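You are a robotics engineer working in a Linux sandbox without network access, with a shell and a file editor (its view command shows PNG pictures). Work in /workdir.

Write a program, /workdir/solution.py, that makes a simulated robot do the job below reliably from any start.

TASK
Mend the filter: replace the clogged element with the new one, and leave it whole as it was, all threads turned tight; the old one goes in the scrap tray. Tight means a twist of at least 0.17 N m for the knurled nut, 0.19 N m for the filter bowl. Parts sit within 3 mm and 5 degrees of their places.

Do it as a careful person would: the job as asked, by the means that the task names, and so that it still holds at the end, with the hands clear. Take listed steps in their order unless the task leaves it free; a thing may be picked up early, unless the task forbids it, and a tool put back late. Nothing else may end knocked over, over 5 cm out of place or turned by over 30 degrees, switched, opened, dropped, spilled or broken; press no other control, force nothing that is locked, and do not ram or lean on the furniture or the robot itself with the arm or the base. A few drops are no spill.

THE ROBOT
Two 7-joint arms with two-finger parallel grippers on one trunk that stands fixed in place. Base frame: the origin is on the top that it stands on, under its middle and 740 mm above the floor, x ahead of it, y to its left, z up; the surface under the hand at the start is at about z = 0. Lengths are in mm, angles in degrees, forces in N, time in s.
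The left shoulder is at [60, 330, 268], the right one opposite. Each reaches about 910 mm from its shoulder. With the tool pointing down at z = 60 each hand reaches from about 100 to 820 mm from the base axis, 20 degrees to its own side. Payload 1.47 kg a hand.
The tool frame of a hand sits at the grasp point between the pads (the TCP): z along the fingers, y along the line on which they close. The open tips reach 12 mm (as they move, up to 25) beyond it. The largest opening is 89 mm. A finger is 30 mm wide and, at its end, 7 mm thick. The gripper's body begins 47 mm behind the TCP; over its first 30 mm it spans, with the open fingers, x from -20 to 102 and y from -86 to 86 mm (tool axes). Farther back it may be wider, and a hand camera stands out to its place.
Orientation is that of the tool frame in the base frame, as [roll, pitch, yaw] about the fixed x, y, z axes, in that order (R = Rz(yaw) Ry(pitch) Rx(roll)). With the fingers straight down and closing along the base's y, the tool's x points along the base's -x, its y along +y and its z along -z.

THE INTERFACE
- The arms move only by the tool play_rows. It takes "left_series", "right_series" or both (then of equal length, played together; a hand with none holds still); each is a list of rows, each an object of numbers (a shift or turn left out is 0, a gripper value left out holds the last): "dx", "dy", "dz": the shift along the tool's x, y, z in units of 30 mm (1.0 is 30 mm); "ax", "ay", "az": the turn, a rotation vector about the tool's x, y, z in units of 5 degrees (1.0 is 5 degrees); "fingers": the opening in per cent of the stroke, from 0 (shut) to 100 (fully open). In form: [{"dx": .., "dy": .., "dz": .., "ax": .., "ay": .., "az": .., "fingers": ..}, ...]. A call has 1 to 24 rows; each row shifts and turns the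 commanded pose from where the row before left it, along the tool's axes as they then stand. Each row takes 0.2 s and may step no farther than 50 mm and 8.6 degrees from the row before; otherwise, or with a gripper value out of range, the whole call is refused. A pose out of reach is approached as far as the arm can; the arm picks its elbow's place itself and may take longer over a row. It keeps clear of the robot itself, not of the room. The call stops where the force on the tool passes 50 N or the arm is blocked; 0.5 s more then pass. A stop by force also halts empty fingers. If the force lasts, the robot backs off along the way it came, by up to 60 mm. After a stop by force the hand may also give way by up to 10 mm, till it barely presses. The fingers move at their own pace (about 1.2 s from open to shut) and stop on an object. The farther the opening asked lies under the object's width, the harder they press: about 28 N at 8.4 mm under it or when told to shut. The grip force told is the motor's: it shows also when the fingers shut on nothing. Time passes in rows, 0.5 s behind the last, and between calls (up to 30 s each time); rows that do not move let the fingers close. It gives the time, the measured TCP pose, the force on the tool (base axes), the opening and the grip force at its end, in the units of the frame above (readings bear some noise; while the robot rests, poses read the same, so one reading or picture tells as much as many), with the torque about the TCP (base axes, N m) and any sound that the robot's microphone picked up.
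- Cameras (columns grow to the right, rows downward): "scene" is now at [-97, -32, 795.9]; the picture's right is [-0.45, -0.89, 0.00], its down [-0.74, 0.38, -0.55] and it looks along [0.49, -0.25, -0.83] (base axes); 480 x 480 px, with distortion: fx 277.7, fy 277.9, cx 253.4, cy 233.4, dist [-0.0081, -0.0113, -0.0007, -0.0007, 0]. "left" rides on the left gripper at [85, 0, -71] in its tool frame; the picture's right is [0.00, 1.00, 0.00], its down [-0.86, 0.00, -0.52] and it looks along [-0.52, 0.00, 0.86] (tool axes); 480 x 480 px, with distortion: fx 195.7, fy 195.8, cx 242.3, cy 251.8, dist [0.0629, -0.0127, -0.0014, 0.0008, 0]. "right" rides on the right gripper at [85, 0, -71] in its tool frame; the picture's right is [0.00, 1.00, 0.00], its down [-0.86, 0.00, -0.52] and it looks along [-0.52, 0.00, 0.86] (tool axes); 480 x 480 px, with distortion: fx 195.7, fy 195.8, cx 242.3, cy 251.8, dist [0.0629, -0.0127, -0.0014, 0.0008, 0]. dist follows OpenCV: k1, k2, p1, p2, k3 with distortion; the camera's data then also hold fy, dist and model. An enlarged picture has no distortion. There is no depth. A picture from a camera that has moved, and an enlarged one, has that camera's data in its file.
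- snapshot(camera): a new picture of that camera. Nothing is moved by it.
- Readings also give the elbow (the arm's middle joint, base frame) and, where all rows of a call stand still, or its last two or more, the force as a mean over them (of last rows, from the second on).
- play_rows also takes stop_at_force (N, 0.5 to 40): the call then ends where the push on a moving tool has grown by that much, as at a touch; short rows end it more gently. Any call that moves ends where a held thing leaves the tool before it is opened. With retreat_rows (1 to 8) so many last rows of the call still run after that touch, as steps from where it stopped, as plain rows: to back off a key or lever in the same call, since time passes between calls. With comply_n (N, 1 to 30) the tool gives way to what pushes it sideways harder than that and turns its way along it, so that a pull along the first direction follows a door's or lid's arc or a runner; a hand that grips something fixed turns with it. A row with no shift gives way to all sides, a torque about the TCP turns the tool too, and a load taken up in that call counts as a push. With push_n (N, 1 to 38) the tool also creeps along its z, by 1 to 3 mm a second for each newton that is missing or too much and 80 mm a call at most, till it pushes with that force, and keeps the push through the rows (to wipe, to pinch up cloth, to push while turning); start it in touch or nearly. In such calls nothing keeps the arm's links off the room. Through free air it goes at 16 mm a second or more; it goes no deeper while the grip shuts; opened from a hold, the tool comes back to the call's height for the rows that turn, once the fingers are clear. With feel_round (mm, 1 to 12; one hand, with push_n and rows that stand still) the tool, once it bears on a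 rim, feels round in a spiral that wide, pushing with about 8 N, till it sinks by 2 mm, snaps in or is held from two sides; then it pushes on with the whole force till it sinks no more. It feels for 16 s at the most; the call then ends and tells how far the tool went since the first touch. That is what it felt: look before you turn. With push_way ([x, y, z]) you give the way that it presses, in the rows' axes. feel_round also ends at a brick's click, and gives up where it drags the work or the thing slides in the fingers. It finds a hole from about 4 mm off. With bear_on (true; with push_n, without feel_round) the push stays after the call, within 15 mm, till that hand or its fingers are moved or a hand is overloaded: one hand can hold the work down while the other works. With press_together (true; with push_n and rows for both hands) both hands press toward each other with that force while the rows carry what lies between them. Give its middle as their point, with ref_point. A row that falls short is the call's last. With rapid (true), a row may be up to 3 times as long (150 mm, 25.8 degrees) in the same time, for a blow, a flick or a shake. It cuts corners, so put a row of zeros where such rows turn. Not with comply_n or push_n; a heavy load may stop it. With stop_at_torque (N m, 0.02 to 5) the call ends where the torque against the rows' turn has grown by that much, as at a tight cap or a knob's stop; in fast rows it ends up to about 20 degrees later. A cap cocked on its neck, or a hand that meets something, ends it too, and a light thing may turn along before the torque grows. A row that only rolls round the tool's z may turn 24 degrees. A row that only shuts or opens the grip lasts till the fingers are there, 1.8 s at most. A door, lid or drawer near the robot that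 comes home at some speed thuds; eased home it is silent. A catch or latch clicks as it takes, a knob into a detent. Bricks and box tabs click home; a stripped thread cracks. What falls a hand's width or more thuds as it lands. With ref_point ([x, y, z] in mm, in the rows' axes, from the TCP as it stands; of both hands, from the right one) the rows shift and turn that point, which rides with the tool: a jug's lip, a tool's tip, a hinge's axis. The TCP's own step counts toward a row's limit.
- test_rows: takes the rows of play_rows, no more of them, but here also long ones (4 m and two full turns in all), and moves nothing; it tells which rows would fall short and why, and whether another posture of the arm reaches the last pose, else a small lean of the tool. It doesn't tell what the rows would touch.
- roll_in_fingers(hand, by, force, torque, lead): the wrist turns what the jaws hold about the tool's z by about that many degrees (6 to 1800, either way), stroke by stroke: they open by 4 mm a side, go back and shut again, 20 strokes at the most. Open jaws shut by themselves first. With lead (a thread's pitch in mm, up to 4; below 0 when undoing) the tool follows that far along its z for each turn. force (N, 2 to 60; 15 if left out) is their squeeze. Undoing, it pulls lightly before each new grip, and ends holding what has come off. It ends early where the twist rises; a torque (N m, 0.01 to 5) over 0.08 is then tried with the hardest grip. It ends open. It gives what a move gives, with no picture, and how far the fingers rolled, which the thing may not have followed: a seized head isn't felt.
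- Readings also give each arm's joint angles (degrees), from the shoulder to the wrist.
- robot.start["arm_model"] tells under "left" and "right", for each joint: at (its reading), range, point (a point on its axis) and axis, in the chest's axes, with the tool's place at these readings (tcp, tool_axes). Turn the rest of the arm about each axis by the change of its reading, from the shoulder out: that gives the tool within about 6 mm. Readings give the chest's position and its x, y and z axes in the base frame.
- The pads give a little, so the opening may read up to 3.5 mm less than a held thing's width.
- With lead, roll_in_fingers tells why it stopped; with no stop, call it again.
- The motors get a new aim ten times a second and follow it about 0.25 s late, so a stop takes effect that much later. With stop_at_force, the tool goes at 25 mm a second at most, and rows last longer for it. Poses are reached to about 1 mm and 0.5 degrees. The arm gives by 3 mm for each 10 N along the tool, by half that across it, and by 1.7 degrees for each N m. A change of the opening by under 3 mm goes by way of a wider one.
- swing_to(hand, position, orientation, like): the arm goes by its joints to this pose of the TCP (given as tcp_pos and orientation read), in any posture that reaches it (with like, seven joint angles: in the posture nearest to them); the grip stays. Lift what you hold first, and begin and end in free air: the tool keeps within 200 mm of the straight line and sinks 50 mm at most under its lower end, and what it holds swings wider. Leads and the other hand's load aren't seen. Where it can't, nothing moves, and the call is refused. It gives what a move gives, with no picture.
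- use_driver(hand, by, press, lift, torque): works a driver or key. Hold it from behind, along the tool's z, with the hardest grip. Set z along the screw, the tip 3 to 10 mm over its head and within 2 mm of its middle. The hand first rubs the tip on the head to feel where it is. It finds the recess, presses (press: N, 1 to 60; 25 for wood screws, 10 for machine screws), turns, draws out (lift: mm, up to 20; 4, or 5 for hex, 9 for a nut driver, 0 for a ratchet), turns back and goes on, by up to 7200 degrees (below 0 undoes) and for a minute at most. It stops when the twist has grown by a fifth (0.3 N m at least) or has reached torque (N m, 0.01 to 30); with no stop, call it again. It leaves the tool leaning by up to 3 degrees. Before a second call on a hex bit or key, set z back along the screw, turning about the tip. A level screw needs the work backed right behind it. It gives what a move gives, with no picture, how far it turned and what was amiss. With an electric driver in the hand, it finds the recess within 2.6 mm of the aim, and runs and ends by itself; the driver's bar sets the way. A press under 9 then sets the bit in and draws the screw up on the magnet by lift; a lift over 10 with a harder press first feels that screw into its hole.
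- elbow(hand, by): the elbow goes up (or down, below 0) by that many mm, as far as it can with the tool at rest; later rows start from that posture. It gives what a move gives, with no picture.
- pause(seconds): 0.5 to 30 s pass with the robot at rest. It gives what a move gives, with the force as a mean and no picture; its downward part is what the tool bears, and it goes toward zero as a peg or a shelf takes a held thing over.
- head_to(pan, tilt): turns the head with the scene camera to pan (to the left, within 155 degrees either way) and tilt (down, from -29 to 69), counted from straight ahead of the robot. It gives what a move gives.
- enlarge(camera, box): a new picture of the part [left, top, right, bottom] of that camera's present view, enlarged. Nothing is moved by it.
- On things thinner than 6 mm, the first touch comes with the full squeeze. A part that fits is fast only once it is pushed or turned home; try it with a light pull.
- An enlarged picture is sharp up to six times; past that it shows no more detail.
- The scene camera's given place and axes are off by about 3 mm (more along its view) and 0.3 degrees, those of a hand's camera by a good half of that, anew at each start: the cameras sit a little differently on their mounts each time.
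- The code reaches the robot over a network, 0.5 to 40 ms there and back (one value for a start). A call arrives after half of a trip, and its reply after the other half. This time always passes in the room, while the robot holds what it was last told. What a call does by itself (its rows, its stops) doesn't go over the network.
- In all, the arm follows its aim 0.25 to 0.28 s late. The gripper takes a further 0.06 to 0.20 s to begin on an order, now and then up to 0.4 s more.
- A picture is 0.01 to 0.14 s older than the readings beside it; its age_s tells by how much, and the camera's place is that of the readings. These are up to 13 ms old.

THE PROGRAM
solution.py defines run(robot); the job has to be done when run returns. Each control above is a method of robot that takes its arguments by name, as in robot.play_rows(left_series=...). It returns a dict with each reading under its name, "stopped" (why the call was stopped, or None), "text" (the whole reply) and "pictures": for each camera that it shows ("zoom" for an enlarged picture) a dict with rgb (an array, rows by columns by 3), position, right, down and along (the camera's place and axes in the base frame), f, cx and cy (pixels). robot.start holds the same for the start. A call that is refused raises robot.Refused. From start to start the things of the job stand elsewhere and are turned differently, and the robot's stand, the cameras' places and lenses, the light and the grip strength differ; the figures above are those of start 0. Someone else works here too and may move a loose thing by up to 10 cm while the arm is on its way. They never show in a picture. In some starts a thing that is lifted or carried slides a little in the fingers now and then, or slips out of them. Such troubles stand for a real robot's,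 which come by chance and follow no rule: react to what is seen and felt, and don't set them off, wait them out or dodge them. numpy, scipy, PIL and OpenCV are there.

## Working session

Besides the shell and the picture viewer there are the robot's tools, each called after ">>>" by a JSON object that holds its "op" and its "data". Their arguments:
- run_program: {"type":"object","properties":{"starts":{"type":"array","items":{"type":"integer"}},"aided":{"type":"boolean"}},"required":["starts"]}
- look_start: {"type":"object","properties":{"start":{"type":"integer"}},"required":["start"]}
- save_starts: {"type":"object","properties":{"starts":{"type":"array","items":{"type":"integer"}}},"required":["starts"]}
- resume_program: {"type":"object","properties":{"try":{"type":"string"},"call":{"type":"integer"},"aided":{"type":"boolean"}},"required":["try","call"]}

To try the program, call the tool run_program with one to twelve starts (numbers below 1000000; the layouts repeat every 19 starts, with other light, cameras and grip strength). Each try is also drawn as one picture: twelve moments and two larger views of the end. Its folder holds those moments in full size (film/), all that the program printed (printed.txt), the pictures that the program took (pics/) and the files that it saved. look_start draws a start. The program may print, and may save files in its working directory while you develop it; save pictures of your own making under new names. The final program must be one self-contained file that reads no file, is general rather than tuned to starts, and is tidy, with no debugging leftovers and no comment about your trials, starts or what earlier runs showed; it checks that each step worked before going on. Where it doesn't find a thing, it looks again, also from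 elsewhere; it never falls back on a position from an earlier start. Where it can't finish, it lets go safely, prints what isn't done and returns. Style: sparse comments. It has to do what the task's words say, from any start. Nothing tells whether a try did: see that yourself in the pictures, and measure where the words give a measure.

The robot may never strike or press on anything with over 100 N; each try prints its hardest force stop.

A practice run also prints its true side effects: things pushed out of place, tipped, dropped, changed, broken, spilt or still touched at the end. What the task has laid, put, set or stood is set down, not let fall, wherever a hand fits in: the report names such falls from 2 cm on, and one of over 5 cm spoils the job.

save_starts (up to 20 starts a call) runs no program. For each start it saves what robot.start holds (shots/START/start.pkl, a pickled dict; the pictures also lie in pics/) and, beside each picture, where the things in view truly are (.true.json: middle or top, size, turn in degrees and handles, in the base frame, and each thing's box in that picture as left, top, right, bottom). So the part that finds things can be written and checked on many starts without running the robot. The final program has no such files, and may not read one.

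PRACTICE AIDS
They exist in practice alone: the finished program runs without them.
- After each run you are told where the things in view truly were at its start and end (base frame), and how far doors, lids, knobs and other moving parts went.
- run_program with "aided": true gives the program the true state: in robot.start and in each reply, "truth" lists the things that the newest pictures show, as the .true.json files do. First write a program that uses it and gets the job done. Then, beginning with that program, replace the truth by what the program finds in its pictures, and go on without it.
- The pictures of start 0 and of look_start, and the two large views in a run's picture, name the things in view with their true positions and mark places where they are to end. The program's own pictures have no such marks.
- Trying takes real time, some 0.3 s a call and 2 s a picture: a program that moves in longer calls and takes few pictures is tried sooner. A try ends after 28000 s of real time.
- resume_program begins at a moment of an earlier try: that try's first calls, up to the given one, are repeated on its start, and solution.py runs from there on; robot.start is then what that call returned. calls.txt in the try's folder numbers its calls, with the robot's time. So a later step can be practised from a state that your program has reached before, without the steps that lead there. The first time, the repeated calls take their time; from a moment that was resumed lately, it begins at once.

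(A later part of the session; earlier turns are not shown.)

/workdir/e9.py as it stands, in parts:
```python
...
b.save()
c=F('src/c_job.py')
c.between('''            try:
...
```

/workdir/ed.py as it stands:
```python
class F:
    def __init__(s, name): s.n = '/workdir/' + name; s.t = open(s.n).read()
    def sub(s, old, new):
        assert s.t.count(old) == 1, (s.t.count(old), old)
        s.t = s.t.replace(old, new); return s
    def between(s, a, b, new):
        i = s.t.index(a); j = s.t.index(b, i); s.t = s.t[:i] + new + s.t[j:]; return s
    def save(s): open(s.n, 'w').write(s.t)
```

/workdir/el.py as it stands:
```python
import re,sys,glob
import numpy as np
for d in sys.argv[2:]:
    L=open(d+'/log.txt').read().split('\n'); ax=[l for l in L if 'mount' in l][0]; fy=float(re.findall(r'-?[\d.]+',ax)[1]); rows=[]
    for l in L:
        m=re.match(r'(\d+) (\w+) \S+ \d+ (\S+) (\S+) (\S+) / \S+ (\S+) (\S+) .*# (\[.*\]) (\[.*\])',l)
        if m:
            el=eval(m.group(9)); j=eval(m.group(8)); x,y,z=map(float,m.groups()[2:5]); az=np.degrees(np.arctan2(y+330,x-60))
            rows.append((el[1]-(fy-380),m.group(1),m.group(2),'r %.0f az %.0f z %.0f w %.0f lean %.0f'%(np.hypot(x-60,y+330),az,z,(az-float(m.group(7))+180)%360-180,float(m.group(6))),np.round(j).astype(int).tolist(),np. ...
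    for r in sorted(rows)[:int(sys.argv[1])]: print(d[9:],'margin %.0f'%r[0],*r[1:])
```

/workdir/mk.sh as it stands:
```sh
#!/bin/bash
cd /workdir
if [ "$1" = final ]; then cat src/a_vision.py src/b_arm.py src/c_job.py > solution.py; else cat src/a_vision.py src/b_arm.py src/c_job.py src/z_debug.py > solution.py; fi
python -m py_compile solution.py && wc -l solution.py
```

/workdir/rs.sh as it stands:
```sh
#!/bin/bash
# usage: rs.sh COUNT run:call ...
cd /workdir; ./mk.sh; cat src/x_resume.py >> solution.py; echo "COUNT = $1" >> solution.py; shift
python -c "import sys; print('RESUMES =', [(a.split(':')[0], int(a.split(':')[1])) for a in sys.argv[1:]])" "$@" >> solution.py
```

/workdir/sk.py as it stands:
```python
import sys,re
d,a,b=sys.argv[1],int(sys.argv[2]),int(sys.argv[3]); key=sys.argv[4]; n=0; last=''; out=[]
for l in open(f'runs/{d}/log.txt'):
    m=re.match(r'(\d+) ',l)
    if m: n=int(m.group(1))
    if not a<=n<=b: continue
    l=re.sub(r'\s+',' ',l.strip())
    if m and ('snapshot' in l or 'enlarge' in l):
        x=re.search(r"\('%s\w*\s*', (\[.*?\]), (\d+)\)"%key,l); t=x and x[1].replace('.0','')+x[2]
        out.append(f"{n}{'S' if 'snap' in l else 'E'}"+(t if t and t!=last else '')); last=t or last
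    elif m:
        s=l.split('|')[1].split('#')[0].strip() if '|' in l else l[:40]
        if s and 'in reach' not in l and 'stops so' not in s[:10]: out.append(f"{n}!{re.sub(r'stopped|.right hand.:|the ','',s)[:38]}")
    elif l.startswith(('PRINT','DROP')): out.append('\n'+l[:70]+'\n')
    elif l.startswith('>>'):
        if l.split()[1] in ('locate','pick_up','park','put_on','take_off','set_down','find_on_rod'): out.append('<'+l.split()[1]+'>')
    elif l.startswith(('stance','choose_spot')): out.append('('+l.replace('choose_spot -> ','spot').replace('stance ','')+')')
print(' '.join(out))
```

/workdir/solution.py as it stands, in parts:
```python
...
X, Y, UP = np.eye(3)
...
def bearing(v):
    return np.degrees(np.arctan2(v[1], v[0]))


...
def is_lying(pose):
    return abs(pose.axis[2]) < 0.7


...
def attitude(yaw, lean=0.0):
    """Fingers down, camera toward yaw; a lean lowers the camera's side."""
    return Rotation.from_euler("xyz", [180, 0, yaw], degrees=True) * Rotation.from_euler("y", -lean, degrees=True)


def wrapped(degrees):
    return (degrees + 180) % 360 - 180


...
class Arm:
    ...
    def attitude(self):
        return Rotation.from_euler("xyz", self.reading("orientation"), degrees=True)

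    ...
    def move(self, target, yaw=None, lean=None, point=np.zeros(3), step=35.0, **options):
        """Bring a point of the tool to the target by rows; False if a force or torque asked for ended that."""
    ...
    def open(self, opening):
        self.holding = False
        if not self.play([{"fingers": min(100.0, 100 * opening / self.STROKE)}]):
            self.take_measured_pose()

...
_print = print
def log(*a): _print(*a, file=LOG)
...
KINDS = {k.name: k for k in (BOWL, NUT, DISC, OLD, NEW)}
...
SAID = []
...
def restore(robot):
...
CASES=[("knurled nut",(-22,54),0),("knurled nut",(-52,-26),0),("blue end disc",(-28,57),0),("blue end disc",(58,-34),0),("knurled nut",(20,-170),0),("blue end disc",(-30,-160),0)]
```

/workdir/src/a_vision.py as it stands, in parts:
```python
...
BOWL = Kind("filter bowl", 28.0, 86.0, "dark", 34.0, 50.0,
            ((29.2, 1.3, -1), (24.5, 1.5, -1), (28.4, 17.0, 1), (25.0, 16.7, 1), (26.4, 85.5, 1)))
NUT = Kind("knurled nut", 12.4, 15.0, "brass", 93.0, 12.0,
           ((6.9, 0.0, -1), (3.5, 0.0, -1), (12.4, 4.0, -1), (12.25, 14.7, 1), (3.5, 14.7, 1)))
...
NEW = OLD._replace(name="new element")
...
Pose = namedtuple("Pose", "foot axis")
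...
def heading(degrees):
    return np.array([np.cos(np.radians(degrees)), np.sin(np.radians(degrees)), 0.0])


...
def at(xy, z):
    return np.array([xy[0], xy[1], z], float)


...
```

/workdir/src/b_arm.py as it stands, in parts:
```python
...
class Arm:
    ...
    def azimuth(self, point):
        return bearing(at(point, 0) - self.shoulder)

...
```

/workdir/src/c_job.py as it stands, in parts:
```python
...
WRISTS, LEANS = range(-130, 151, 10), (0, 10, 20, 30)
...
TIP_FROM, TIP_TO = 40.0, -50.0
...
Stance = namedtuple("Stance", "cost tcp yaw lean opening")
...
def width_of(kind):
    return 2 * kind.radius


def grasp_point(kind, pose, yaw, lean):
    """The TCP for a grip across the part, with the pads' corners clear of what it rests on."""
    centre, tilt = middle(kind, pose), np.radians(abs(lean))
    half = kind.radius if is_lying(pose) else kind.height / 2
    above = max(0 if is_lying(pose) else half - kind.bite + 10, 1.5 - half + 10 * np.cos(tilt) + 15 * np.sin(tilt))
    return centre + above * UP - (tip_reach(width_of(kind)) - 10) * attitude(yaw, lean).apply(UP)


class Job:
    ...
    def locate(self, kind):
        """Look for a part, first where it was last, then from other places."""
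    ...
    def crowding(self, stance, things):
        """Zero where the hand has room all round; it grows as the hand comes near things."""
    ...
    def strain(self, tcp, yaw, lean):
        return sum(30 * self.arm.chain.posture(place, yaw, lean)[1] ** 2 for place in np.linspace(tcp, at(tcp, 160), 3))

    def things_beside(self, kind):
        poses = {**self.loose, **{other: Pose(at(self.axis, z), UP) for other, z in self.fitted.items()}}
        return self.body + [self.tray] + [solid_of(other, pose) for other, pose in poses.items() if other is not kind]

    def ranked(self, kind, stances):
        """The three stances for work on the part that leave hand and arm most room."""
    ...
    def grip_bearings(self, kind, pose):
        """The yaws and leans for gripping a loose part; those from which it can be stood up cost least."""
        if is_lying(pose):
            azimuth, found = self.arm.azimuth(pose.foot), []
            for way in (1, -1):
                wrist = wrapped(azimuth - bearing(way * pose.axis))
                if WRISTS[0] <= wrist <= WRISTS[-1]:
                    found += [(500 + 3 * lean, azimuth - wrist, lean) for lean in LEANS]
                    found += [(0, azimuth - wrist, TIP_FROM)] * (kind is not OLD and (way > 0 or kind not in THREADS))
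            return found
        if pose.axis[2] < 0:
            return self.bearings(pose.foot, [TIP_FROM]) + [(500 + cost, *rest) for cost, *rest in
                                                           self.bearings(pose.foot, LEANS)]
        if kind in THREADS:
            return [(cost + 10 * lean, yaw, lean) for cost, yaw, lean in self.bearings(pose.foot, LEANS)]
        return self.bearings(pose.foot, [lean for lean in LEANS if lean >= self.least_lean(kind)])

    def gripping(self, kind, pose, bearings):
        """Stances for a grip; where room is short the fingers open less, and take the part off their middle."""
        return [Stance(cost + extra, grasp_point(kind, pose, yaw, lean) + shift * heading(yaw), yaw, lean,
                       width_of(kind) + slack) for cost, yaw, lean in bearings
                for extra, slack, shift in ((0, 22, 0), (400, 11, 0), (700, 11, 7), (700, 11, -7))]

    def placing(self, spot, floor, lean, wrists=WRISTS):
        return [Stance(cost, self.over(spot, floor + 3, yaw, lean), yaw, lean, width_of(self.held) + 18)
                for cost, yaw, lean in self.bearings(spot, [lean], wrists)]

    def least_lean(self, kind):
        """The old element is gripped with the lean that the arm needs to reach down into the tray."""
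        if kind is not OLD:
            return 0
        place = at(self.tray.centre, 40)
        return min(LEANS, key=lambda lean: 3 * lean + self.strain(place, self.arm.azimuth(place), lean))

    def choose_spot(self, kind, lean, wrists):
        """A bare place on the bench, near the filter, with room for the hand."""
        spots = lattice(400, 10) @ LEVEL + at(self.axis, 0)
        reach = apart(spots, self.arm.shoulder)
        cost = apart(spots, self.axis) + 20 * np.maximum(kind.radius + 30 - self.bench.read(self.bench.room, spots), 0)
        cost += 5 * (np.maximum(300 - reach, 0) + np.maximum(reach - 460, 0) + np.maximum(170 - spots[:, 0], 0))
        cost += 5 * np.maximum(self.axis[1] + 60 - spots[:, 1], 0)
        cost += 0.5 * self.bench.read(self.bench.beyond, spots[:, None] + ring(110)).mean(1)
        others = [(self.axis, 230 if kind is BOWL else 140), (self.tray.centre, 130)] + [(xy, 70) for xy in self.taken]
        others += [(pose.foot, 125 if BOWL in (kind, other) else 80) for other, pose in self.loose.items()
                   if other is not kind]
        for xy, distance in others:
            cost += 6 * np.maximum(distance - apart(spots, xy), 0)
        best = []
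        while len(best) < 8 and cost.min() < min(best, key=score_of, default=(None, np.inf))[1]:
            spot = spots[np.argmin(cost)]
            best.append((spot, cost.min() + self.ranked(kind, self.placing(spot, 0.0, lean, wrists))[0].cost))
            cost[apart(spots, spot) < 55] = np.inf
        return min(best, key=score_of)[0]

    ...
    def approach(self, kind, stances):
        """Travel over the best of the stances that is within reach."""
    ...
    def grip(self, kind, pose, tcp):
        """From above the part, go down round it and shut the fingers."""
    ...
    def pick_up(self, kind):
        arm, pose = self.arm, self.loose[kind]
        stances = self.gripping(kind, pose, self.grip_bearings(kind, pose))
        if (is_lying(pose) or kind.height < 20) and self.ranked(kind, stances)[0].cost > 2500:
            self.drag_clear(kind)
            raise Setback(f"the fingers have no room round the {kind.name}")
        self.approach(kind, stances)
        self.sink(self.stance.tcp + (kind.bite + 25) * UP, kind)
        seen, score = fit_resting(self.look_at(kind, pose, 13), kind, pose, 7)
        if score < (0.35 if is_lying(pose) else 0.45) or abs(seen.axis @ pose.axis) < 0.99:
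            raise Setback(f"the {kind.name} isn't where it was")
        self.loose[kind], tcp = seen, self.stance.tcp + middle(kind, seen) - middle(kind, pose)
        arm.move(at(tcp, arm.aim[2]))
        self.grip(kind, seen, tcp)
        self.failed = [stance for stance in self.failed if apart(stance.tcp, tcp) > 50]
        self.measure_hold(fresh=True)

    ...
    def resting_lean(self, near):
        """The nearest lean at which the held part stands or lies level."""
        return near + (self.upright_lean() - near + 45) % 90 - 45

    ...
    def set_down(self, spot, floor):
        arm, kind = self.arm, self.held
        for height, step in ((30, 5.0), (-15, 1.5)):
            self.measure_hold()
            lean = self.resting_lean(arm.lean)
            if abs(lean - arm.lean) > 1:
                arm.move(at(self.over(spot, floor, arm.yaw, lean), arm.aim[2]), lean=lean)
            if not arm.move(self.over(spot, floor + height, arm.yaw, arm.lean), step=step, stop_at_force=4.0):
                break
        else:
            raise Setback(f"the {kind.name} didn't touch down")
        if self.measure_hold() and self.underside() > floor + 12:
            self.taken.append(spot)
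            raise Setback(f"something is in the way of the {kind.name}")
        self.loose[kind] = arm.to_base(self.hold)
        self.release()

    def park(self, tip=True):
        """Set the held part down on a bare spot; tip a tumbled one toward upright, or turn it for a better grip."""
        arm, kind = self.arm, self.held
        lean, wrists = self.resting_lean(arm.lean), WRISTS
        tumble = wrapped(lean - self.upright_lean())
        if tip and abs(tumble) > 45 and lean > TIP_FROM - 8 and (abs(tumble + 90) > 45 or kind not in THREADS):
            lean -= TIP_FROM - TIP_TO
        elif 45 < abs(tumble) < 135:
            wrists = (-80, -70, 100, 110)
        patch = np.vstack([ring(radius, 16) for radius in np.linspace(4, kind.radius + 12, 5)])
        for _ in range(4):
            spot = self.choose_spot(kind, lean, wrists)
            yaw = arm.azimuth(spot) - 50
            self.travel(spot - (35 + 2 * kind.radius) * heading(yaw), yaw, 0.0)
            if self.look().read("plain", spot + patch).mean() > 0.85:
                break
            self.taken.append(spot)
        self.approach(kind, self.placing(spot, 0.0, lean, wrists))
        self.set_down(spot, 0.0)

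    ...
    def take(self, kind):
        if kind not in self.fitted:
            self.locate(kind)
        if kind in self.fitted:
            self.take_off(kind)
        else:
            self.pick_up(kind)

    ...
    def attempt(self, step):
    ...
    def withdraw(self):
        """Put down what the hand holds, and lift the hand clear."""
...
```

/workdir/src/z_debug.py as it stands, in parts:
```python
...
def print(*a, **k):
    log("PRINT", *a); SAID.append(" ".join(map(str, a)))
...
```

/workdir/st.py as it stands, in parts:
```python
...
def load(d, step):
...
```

>>> {"op": "resume_program", "data": {"try": "038_start197", "call": 189, "aided": true}}

```text
start 197: the program ran to its end; ended at 1062 s after 498 calls; force stops 0; side effects: filter nut is still touched; picture: runs/042_start197/film.png
truly, at the start (base frame, mm): new element middle [343.0, -74.0, 25.0], turned -64.0 degrees; blue end disc middle [285.0, -155.0, 89.0], turned -90.0 degrees; knurled nut middle [285.0, -155.0, 101.0], turned -90.0 degrees; filter bowl middle [285.0, -155.0, 77.0], turned -90.0 degrees; clogged element middle [285.0, -155.0, 59.0], turned -90.0 degrees; scrap tray top [275.0, -345.0, 4.0], turned -90.0 degrees; leaflet middle [532.0, -282.0, 133.0], turned -96.0 degrees; scrap tray middle [275.0, -345.0, 15.0], turned -90.0 degrees; yellow plug middle [317.0, 249.0, 6.0], turned -180.0 degrees
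truly, at the end (base frame, mm): new element middle [343.0, -74.0, 25.0], turned -64.0 degrees; blue end disc middle [375.0, 4.0, 5.0], turned 139.0 degrees; knurled nut middle [184.0, -56.0, 12.0], turned -134.0 degrees; filter bowl middle [275.0, 75.0, 43.0], turned -89.0 degrees; clogged element middle [285.0, -155.0, 59.0], turned -90.0 degrees; scrap tray top [277.0, -345.0, 4.0], turned -91.0 degrees; scrap tray middle [277.0, -345.0, 15.0], turned -91.0 degrees; green plug middle [177.0, 271.0, 6.0], turned 180.0 degrees; yellow plug middle [317.0, 249.0, 6.0], turned -180.0 degrees; purple plug middle [246.0, 301.0, 7.0], turned -180.0 degrees; red plug middle [212.0, 331.0, 6.0], turned 180.0 degrees; leaflet middle [532.0, -282.0, 133.0], turned -96.0 degrees; blue plug middle [281.0, 349.0, 7.0], turned -180.0 degrees; wiring chart middle [574.0, 515.0, 133.0], turned -90.0 degrees
retries 6 ['ke_upright(kind)\n    ~~~~~~~~~~~~~~~~~^^^^^^\n  File "solution.py", line 1260, in take_upright\n    raise Stuck(f"the {kind.name} can\'t be stood up")\n<run_path>.Stuck: the knurled nut can\'t be stood up\n'] t 1061.3 n 687 el -395.1
```

```bash
cd /workdir && python sk.py 042_start197 189 310 knurl | cut -c1-700;  python sk.py 042_start197 310 420 blue | cut -c1-600; python sk.py 042_start197 420 700 knurl | cut -c1-2500
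```

```text
195S[185, -55, 8]0 196E <pick_up> (w 10 lean 0 cost 20 open 46.8) 201E 205E[184, -55, 8]0 
DROP knurled nut (-22, 54)
 <locate> 216S[262, -101, 8]0 217E <pick_up> (w -39 lean 0 cost 866 open 0.0) 222! in row 7  force on tool changed by as 
PRINT Trying again: the fingers have no room round the knurled nut.
 <locate> 230S[250, -88, 8]0 231E <pick_up> (w -89 lean 0 cost 1204 open 35.8) 237E 241E[250, -89, 8]0 <park> (spot[184.5 -55.6 0. ]) 247S[119, -74, 129]0 (w 29 lean 0 cost 16 open 42.8) <set_down> 250E[184, -56, 129]0 252E[184, -56, 39]0 253! in row 23  force on tool changed by a 254E[184, -56, 8]0 <locate> 262S 263E <pick_up> (w 10 lean 0 cost 21 open 46.8) 268E 272E[184, -56, 8]1 
DROP knurled nut (-52, -26)
 <locate> 284S[233, -187, 8]0 285E <pick_up> (w -10 lean 10 cost 2431 open 35.8) 291E 
PRINT Trying again: the knurled nut isn't where it was.
 <locate> 296S 297E <pick_up> (w 41 lean 0 cost 1484 open 0.0) 303! in row 7  force on tool changed by as 304!right hand out of reach, approached as 
PRINT Trying again: the fingers have no room round the knurled nut.
 <locate> 306!306 swing_to REFUSED it found no way t
311S[285, -155, 89]0 312E <pick_up> (w 150 lean 0 cost 1712 open 0.0) 318! in row 8  force on tool changed by as 319!right hand out of reach, approached as 
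PRINT Trying again: the fingers have no room round the knurled nut.
 <locate> 321!321 swing_to REFUSED it found no way t 326S 327E <pick_up> (w -41 lean 10 cost 1876 open 35.8) 333E 337E <park> (spot[184.5 -55.6 0. ]) 343S (w 41 lean 10 cost 7 open 42.8) <set_down> 346E 348E 349! in row 21  force on tool changed by a 350E <take_off> (w 10 lean 0 cost 107 open 59.0) 362E 
DROP blue end disc (-28, 57)
 <locate> 372S[255, -98, 5]0 373E <pick_up> (w -39 lean 0 cost 602 open 0.0) 378! in row 8  force on tool changed by as 
PRINT Trying again: the fingers have no room round the blue end disc.
 <locate> 386S[233, -59, 5]0 387E <pick_up> (w 80 lean 0 cost 14 open 59.0) 392E 396E <park> (spot[374.5 4.4 0. ]) 401S[302, 8, 126]0 (w -30 lean 0 cost 9 open 55.0) <set_down> 404E[374, 4, 126]0 406E[374, 4, 35]0 407! in row 24  force on tool changed by a 408E[374, 4, 5]0 <locate> 416S 417E <pick_up> (w -30 lean 0 cost 12 open 59.0)
(w -30 lean 0 cost 12 open 59.0) 422E[186, -55, 8]0 426E 
DROP blue end disc (58, -34)
 <locate> 438S 439E <pick_up> (w 70 lean 10 cost 535 open 59.0) 445E 449E <park> (spot[374.5 4.4 0. ]) 455S (w -60 lean 10 cost 17 open 55.0) <set_down> 459E 461E 462! in row 21  force on tool changed by a 463E <locate> 472S 473E <pick_up> (w 10 lean 0 cost 20 open 46.8) 478E 482E[185, -55, 8]0 
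DROP knurled nut (20, -170)
 <locate> 495S[305, -333, 19]127 496E 498S 499E <pick_up> (w 90 lean 0 cost 981 open 0.0) 504! in row 7  force on tool changed by as 
PRINT Trying again: the fingers have no room round the knurled nut.
 <locate> 507!507 swing_to REFUSED it found no way t 512S[294, -341, 16]90 513E <pick_up> (w 9 lean 10 cost 1403 open 35.8) 519E 523E[294, -342, 16]90 <park> (spot[184.5 -55.6 0. ]) 530S[133, -70, 138]80 (w -70 lean 7 cost 54 open 42.8) <set_down> 534E[182, -53, 137]87 537E[184, -54, 44]92 538! in row 22  force on tool changed by a 539E[184, -55, 12]92 <locate> 549S[184, -56, 12]90 550E <pick_up> (w 110 lean 0 cost 512 open 46.8) 555E 559E 560E <park> (spot[184.5 -55.6 0. ]) 565S[127, -72, 135]90 (w 110 lean 0 cost 31 open 42.8) <set_down> 568E[184, -55, 134]90 570E[184, -56, 43]90 571! in row 23  force on tool changed by a 572E[184, -55, 12]90 573E <locate> 581S 582E <pick_up> (w 110 lean 0 cost 511 open 46.8) 587E 591E 592E <park> (spot[184.5 -55.6 0. ]) 597S[127, -72, 134]90 (w 110 lean 0 cost 31 open 42.8) <set_down> 600E[185, -55, 135]90 601E[185, -56, 134]90 603E[185, -56, 43]90 604! in row 23  force on tool changed by a 605E[185, -56, 12]90 606E <locate> 614S 615E <pick_up> (w 110 lean 0 cost 513 open 46.8) 620E 624E[184, -56, 12]90 625E <park> (spot[184.5 -55.6 0. ]) 630S[127, -72, 134]90 (w 110 lean 0 cost 31 open 42.8) <set_down> 633E[185, -56, 134]90 635E[184, -55, 43]90 636! in row 23  force on tool changed by a 637E[184, -56, 12]90 638E <locate> 646S 647E <pick_up> (w 110 lean 0 cost 512 open 46.8) 652E 656E <park> (spot[184.5 -55.6 0. ]) 661S[127, -72, 134]90 (w 110 lean 0 cost 31 open 42.8) <set_down> 664E[185, -56, 134]90 666E[185, -56, 43]90 667! in row 22  force on tool changed by a 668E[184, -55, 12]90 <locate> 676S 677E <pick_up>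 (w 110 lean 0 cost 512 open 46.8) 682E 686E[184, -56, 12]90 687E
```

```bash
cd /workdir && ./mk.sh final; cat > st2.py <<'E'
from st import *
np.set_printoptions(legacy='1.25')
import glob,shutil
shutil.copy('runs/038_start197/bench.pkl','runs/042_start197/bench.pkl')
job=load('042_start197',None); print({k.name:p.foot.round() for k,p in job.loose.items()})
for kind in (NUT,BOWL,NEW):
  for spot in ((184.5,-55.6),(274,20),(374,4),(200,40)):
    az=job.arm.azimuth(spot); out=[]
    for w in (-120,-100,-70,-40,0,40,70,110,140):
        pose=Pose(at(spot,kind.radius)-kind.height/2*heading(az-w),heading(az-w))
        s=Stance(0,grasp_point(kind,pose,az-w,40),az-w,40,width_of(kind)+22)
        out.append((w,round(job.crowding(s,job.things_beside(kind))),round(job.strain(*s[1:4]))))
    print(kind.name[:5],spot,out)
E
python st2.py
```

```text
1328 solution.py
{'new element': array([343., -75.,   0.]), 'filter bowl': array([275.,  74.,  -0.]), 'knurled nut': array([ 323., -337.,   16.]), 'blue end disc': array([375.,   5.,  -0.])}
knurl (184.5, -55.6) [(-120, 196, 1058), (-100, 382, 895), (-70, 0, 1804), (-40, 0, 132), (0, 4220, 20), (40, 45, 10), (70, 4305, 4), (110, 20706, 0), (140, 437, 1564)]
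knurl (274, 20) [(-120, 4369, 1), (-100, 5020, 38), (-70, 5189, 54), (-40, 5012, 65), (0, 5249, 52), (40, 5393, 24), (70, 4428, 14), (110, 7435, 8), (140, 10592, 4)]
knurl (374, 4) [(-120, 4041, 2), (-100, 5701, 7), (-70, 3926, 27), (-40, 3878, 33), (0, 10299, 20), (40, 11549, 6), (70, 7104, 1), (110, 5393, 6), (140, 2116, 9)]
knurl (200, 40) [(-120, 0, 817), (-100, 0, 2398), (-70, 34, 1713), (-40, 3647, 401), (0, 4819, 97), (40, 3825, 52), (70, 4449, 27), (110, 4749, 8), (140, 306, 0)]
filte (184.5, -55.6) [(-120, 89, 1043), (-100, 179, 846), (-70, 0, 1721), (-40, 0, 127), (0, 0, 17), (40, 0, 9), (70, 4029, 3), (110, 18891, 0), (140, 329, 1527)]
filte (274, 20) [(-120, 0, 0), (-100, 0, 31), (-70, 0, 49), (-40, 0, 62), (0, 0, 51), (40, 209, 24), (70, 93, 14), (110, 4393, 8), (140, 8604, 3)]
filte (374, 4) [(-120, 227, 1), (-100, 96, 5), (-70, 128, 26), (-40, 3577, 32), (0, 9162, 17), (40, 10339, 4), (70, 6216, 1), (110, 647, 6), (140, 368, 9)]
filte (200, 40) [(-120, 0, 747), (-100, 0, 2262), (-70, 0, 1613), (-40, 0, 365), (0, 0, 93), (40, 0, 51), (70, 2, 27), (110, 105, 7), (140, 82, 0)]
new e (184.5, -55.6) [(-120, 200, 1078), (-100, 376, 884), (-70, 0, 1782), (-40, 0, 131), (0, 4210, 20), (40, 42, 10), (70, 429, 4), (110, 20627, 0), (140, 443, 1536)]
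new e (274, 20) [(-120, 4569, 1), (-100, 5404, 36), (-70, 5140, 53), (-40, 5022, 65), (0, 5261, 52), (40, 5827, 24), (70, 4832, 14), (110, 2633, 8), (140, 10222, 4)]
new e (374, 4) [(-120, 3766, 2), (-100, 5529, 7), (-70, 3801, 27), (-40, 4261, 33), (0, 10134, 20), (40, 11382, 6), (70, 6866, 1), (110, 1657, 6), (140, 231, 9)]
new e (200, 40) [(-120, 0, 802), (-100, 0, 2367), (-70, 96, 1697), (-40, 3725, 397), (0, 4807, 97), (40, 3802, 52), (70, 4428, 27), (110, 4715, 8), (140, 390, 0)]
```

```bash
cd /workdir && cat > e10.py <<'E'
from ed import F
c=F('src/c_job.py')
c.sub('''    def least_lean(self, kind):''','''    def parking(self, spot, lean):
        """Stances for setting the held part on the bench; if it will lie, there must be room to tip it up later."""
        kind, stances = self.held, []
        if not is_lying(Pose(None, attitude(0, lean).apply(self.hold.axis))):
            return self.placing(spot, 0.0, lean)
        for stance in self.placing(spot, 0.0, lean, WRISTS[::3]):
            foot, axis = attitude(stance.yaw, lean).apply(self.hold)
            pose = Pose(stance.tcp + foot, axis)
            bearings = [found for found in self.grip_bearings(kind, pose) if found[2] == TIP_FROM]
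            costs = [grip.cost for grip in self.ranked(kind, self.gripping(kind, pose, bearings)[::4])]
            stances.append(stance._replace(cost=stance.cost + min(costs, default=3000)))
        return stances

    def least_lean(self, kind):''')
c.sub('def choose_spot(self, kind, lean, wrists):','def choose_spot(self, kind, lean):')
c.sub('self.ranked(kind, self.placing(spot, 0.0, lean, wrists))[0].cost','self.ranked(kind, self.parking(spot, lean))[0].cost')
c.sub('''        lean, wrists = self.resting_lean(arm.lean), WRISTS
''','''        lean = self.resting_lean(arm.lean)
''')
c.sub('''        elif 45 < abs(tumble) < 135:
            wrists = (-80, -70, 100, 110)
''','')
c.sub('self.choose_spot(kind, lean, wrists)','self.choose_spot(kind, lean)')
c.sub('self.approach(kind, self.placing(spot, 0.0, lean, wrists))','self.approach(kind, self.parking(spot, lean))')
c.sub('found += [(500 + 3 * lean, azimuth','found += [(900 + 3 * lean, azimuth')
c.sub('[(500 + cost, *rest) for cost','[(900 + cost, *rest) for cost')
c.sub('self.ranked(kind, stances)[0].cost > 2500','self.ranked(kind, stances)[0].cost > 2800')
c.save()
E
python e10.py; grep "STEP ('fit', 'new" runs/038_start197/log.txt runs/038_start191/log.txt;  cat > src/x_lay.py <<'E'

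def run(robot):
    spy, job, step = restore(robot); arm = job.arm
    try:
        for name, turns in CASES:
            kind = KINDS[name]
            for i in range(turns):
                job.take(kind) if not i else job.locate(kind)
                if not i:
                    arm.open(width_of(kind) + 18); arm.move(arm.aim + 60 * UP); pose = job.loose[kind]
                else: pose = job.loose[kind]
                bearings = job.bearings(pose.foot, [TIP_FROM]) if not is_lying(pose) else [(0, job.arm.azimuth(pose.foot) - wrapped(job.arm.azimuth(pose.foot) - bearing(-pose.axis)), TIP_FROM)]
                job.approach(kind, job.gripping(kind, pose, bearings)); job.grip(kind, pose, job.stance.tcp)
                spot = job.choose_spot(kind, 0.0)
                job.approach(kind, job.placing(spot, 0.0, TIP_TO)); job.set_down(spot, 0.0)
            log("DROP", kind.name, "laid")
            job.attempt(partial(job.lay_aside, kind))
        job.withdraw()
    except Exception:
        log(traceback.format_exc()); SAID.append(traceback.format_exc()[-200:])
    _print("retries", sum("Trying" in s for s in SAID), [s for s in SAID if "Trying" not in s], "t", spy.t, "n", spy.n, "el", spy.minelbow, "cpu", round(time.process_time()))
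E
./rs.sh 1 038_start197:$(grep "STEP ('discard" runs/038_start197/log.txt | head -1 | awk '{print $NF}'); grep "STEP ('discard" runs/038_start197/log.txt; cat src/x_lay.py >> solution.py; echo 'CASES=[("knurled nut",1),("new element",1),("knurled nut",2),("filter bowl",2)]' >> solution.py
```

```text
runs/038_start197/log.txt:== STEP ('fit', 'new element') at call 241
runs/038_start191/log.txt:== STEP ('fit', 'new element') at call 240
1423 solution.py
== STEP ('discard_old', None) at call 213
```

>>> {"op": "resume_program", "data": {"try": "038_start197", "call": 213, "aided": true}}

```text
start 197: the program ran to its end; ended at 1383 s after 648 calls; force stops 0; side effects: none; picture: runs/043_start197/film.png
truly, at the start (base frame, mm): new element middle [343.0, -74.0, 25.0], turned -64.0 degrees; blue end disc middle [285.0, -155.0, 89.0], turned -90.0 degrees; knurled nut middle [285.0, -155.0, 101.0], turned -90.0 degrees; filter bowl middle [285.0, -155.0, 77.0], turned -90.0 degrees; clogged element middle [285.0, -155.0, 59.0], turned -90.0 degrees; scrap tray top [275.0, -345.0, 4.0], turned -90.0 degrees; leaflet middle [532.0, -282.0, 133.0], turned -96.0 degrees; scrap tray middle [275.0, -345.0, 15.0], turned -90.0 degrees; yellow plug middle [317.0, 249.0, 6.0], turned -180.0 degrees
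truly, at the end (base frame, mm): new element middle [165.0, 25.0, 25.0], turned 159.0 degrees; blue end disc middle [374.0, 5.0, 5.0], turned -41.0 degrees; knurled nut middle [184.0, -56.0, 8.0], turned -30.0 degrees; filter bowl middle [275.0, 85.0, 43.0], turned -90.0 degrees; clogged element middle [285.0, -155.0, 59.0], turned -90.0 degrees; yellow plug middle [317.0, 249.0, 6.0], turned -180.0 degrees; green plug middle [177.0, 271.0, 6.0], turned 180.0 degrees; purple plug middle [246.0, 301.0, 7.0], turned -180.0 degrees; red plug middle [212.0, 331.0, 6.0], turned 180.0 degrees; blue plug middle [281.0, 349.0, 7.0], turned -180.0 degrees; wiring chart middle [574.0, 515.0, 133.0], turned -90.0 degrees
retries 0 [] t 1382.5 n 861 el -432.7 cpu 298
```

```bash
cd /workdir; grep -n DROP runs/043_start197/log.txt >/dev/null; python - <<'E'
import re
n=0;last={}
for l in open('/workdir/runs/043_start197/log.txt'):
    m=re.match(r'(\d+) ',l)
    if m: n=int(m[1])
    if l.startswith('DROP'): print('\n',n,l.strip(),end=': '); key=l[5:10]
    if 'stance w' in l: print('(%s)'%' '.join(l.split()[2:7:2]),end=' ')
    if 'REFUSED' in l or 'leant' in l: print('!!',n,end=' ')
    for x in re.findall(r"\('(.{5})', \[(.*?)\], (\d+)\)",l):
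        z=float(x[1].split(',')[2]); t=int(round(int(x[2])/90)*90)
        if z<45 and last.get(x[0],0)!=t: print(f'[{n} {x[0]} {t}]',end=' '); last[x[0]]=t
E
python el.py 3 runs/043_start197 runs/038_*
```

```text
(10 0 21) (49 40 17) (152 -50 393) [256 knurl 90] 
 260 DROP knurled nut laid: (-29 40 54) (-83 -50 191) [298 knurl 0] (0 0 6) (10 0 21) (10 0 0) (-29 40 104) (-53 -50 93) [379 new e 90] 
 381 DROP new element laid: (129 40 57) (-41 -50 10) [421 new e 0] (-10 0 13) (-10 0 11) (10 0 22) (58 40 77) (-124 -50 401) [499 knurl 90] (-118 40 1437) !! 525 (-31 -50 218) [538 knurl 180] 
 542 DROP knurled nut laid: (-79 40 116) (-104 -50 1449) [580 knurl 90] (-102 40 515) (-31 -50 270) [623 knurl 0] (-50 0 12) (10 0 20) (10 0 3) (129 40 35) (0 -50 2) [708 filte 90] (0 40 89) (0 -50 2) 
 745 DROP filter bowl laid: [752 filte 180] (129 40 34) (-41 -50 153) [783 filte 90] (-39 40 147) (0 -50 2) [824 filte 0] (10 0 5) (10 0 4) start197 margin 103 527 swing r 296 az 67 z 156 w -118 lean 40 [119, -35, -25, 163, -60, 69, -53] [142, -433, 534] 
start197 margin 114 519 swing r 296 az 67 z 150 w -118 lean 40 [123, -34, -29, 163, -62, 70, -51] [148, -421, 538] 
start197 margin 145 446 swing r 328 az 83 z 184 w 59 lean -0 [50, -29, 31, 148, 17, 59, 45] [-29, -391, 546] 
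start190 margin 246 178 play_ r 301 az 24 z 150 w -87 lean 0 [12, -28, 12, 157, 7, 51, -93] [-35, -339, 552] 
start190 margin 247 177 play_ r 302 az 25 z 140 w -87 lean 0 [12, -27, 13, 158, 8, 49, -93] [-27, -338, 553] 
start190 margin 248 175 play_ r 301 az 24 z 133 w -87 lean 0 [12, -26, 13, 158, 8, 48, -93] [-25, -337, 555] 
start191 margin 147 175 play_ r 285 az 38 z 149 w -87 lean -0 [33, -32, 5, 159, 4, 52, -90] [-34, -388, 545] 
start191 margin 152 174 play_ r 285 az 38 z 140 w -87 lean -0 [33, -31, 5, 160, 4, 50, -90] [-30, -383, 546] 
start191 margin 155 172 play_ r 285 az 38 z 132 w -87 lean -0 [33, -29, 5, 161, 4, 48, -90] [-22, -380, 551] 
start192 margin 164 72 play_ r 285 az 38 z 192 w -87 lean -0 [23, -36, 14, 154, 9, 62, -95] [-66, -371, 533] 
start192 margin 165 176 play_ r 284 az 38 z 150 w -87 lean -0 [26, -33, 12, 160, 8, 53, -94] [-50, -370, 541] 
start192 margin 167 71 play_ r 285 az 38 z 182 w -87 lean -0 [23, -36, 14, 156, 9, 60, -95] [-64, -368, 536] 
start193 margin 252 171 play_ r 302 az 25 z 127 w -87 lean 0 [10, -25, 15, 159, 9, 46, -94] [-18, -333, 552] 
start193 margin 253 175 play_ r 301 az 24 z 150 w -87 lean 0 [10, -28, 15, 157, 8, 52, -94] [-37, -333, 549] 
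start193 margin 255 172 play_ r 301 az 24 z 132 w -87 lean 0 [10, -26, 15, 158, 9, 48, -93] [-30, -330, 554] 
start196 margin 222 75 swing r 331 az 79 z 192 w 57 lean -0 [28, -37, 46, 146, 28, 64, 33] [-87, -363, 522] 
start196 margin 243 177 play_ r 302 az 25 z 149 w -87 lean -0 [13, -28, 12, 157, 7, 51, -92] [-33, -342, 553] 
start196 margin 246 176 play_ r 302 az 25 z 139 w -87 lean -0 [13, -27, 12, 158, 7, 49, -92] [-27, -339, 551] 
start197 margin 158 70 play_ r 284 az 38 z 183 w -87 lean -0 [25, -36, 12, 156, 8, 60, -94] [-62, -378, 535] 
start197 margin 158 71 play_ r 284 az 38 z 192 w -87 lean -0 [25, -37, 12, 154, 8, 62, -94] [-63, -378, 535] 
start197 margin 162 176 play_ r 284 az 38 z 150 w -87 lean 0 [27, -33, 11, 160, 8, 53, -93] [-47, -374, 542] 
start199 margin 252 176 play_ r 302 az 24 z 151 w -87 lean 0 [10, -29, 15, 156, 9, 52, -94] [-37, -333, 549] 
start199 margin 254 172 play_ r 302 az 24 z 127 w -87 lean 0 [9, -26, 16, 159, 9, 46, -94] [-18, -331, 554] 
start199 margin 254 175 play_ r 301 az 24 z 140 w -87 lean 0 [10, -28, 15, 158, 9, 49, -94] [-29, -331, 553] 
start201 margin 126 175 play_ r 319 az 45 z 149 w -87 lean 0 [32, -24, 13, 154, 7, 50, -93] [-8, -359, 556] 
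start201 margin 128 174 play_ r 319 az 45 z 140 w -87 lean 0 [31, -23, 14, 154, 7, 48, -93] [-5, -357, 557] 
start201 margin 133 172 play_ r 319 az 45 z 132 w -87 lean 0 [31, -22, 14, 155, 7, 46, -93] [2, -353, 560] 
start203 margin 152 180 play_ r 285 az 38 z 149 w -87 lean 0 [31, -32, 8, 159, 5, 52, -91] [-37, -382, 545] 
start203 margin 155 179 play_ r 285 az 38 z 140 w -87 lean 0 [31, -31, 8, 160, 5, 50, -91] [-32, -380, 547] 
start203 margin 158 177 play_ r 285 az 38 z 134 w -87 lean 0 [31, -30, 8, 161, 5, 49, -91] [-29, -376, 547] 
start205 margin 161 69 play_ r 285 az 38 z 193 w -87 lean 0 [24, -37, 13, 154, 8, 62, -94] [-67, -374, 533] 
start205 margin 162 68 play_ r 284 az 38 z 182 w -87 lean 0 [24, -36, 13, 156, 9, 60, -94] [-65, -373, 536] 
start205 margin 163 172 play_ r 285 az 38 z 141 w -87 lean -0 [28, -31, 10, 160, 7, 51, -92] [-41, -373, 546] 
start207 margin 246 172 play_ r 302 az 24 z 140 w -87 lean 0 [12, -27, 13, 158, 8, 49, -93] [-30, -339, 554] 
start207 margin 247 173 play_ r 302 az 25 z 149 w -87 lean 0 [12, -28, 12, 157, 8, 51, -93] [-35, -338, 552] 
start207 margin 249 169 play_ r 302 az 24 z 127 w -87 lean 0 [12, -25, 13, 159, 8, 46, -93] [-21, -336, 557] 
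start208 margin 125 172 play_ r 246 az 45 z 150 w -87 lean -0 [34, -43, 12, 165, 10, 57, -95] [-81, -411, 514] 
start208 margin 126 171 play_ r 246 az 45 z 140 w -87 lean -0 [34, -42, 12, 167, 10, 55, -95] [-75, -409, 524] 
start208 margin 128 169 play_ r 247 az 45 z 133 w -87 lean -0 [34, -41, 12, 167, 10, 53, -95] [-70, -408, 522] 
```

```bash
cd /workdir && ./mk.sh && rm -rf src_043 && cp -r src src_043
```

```text
1423 solution.py
```

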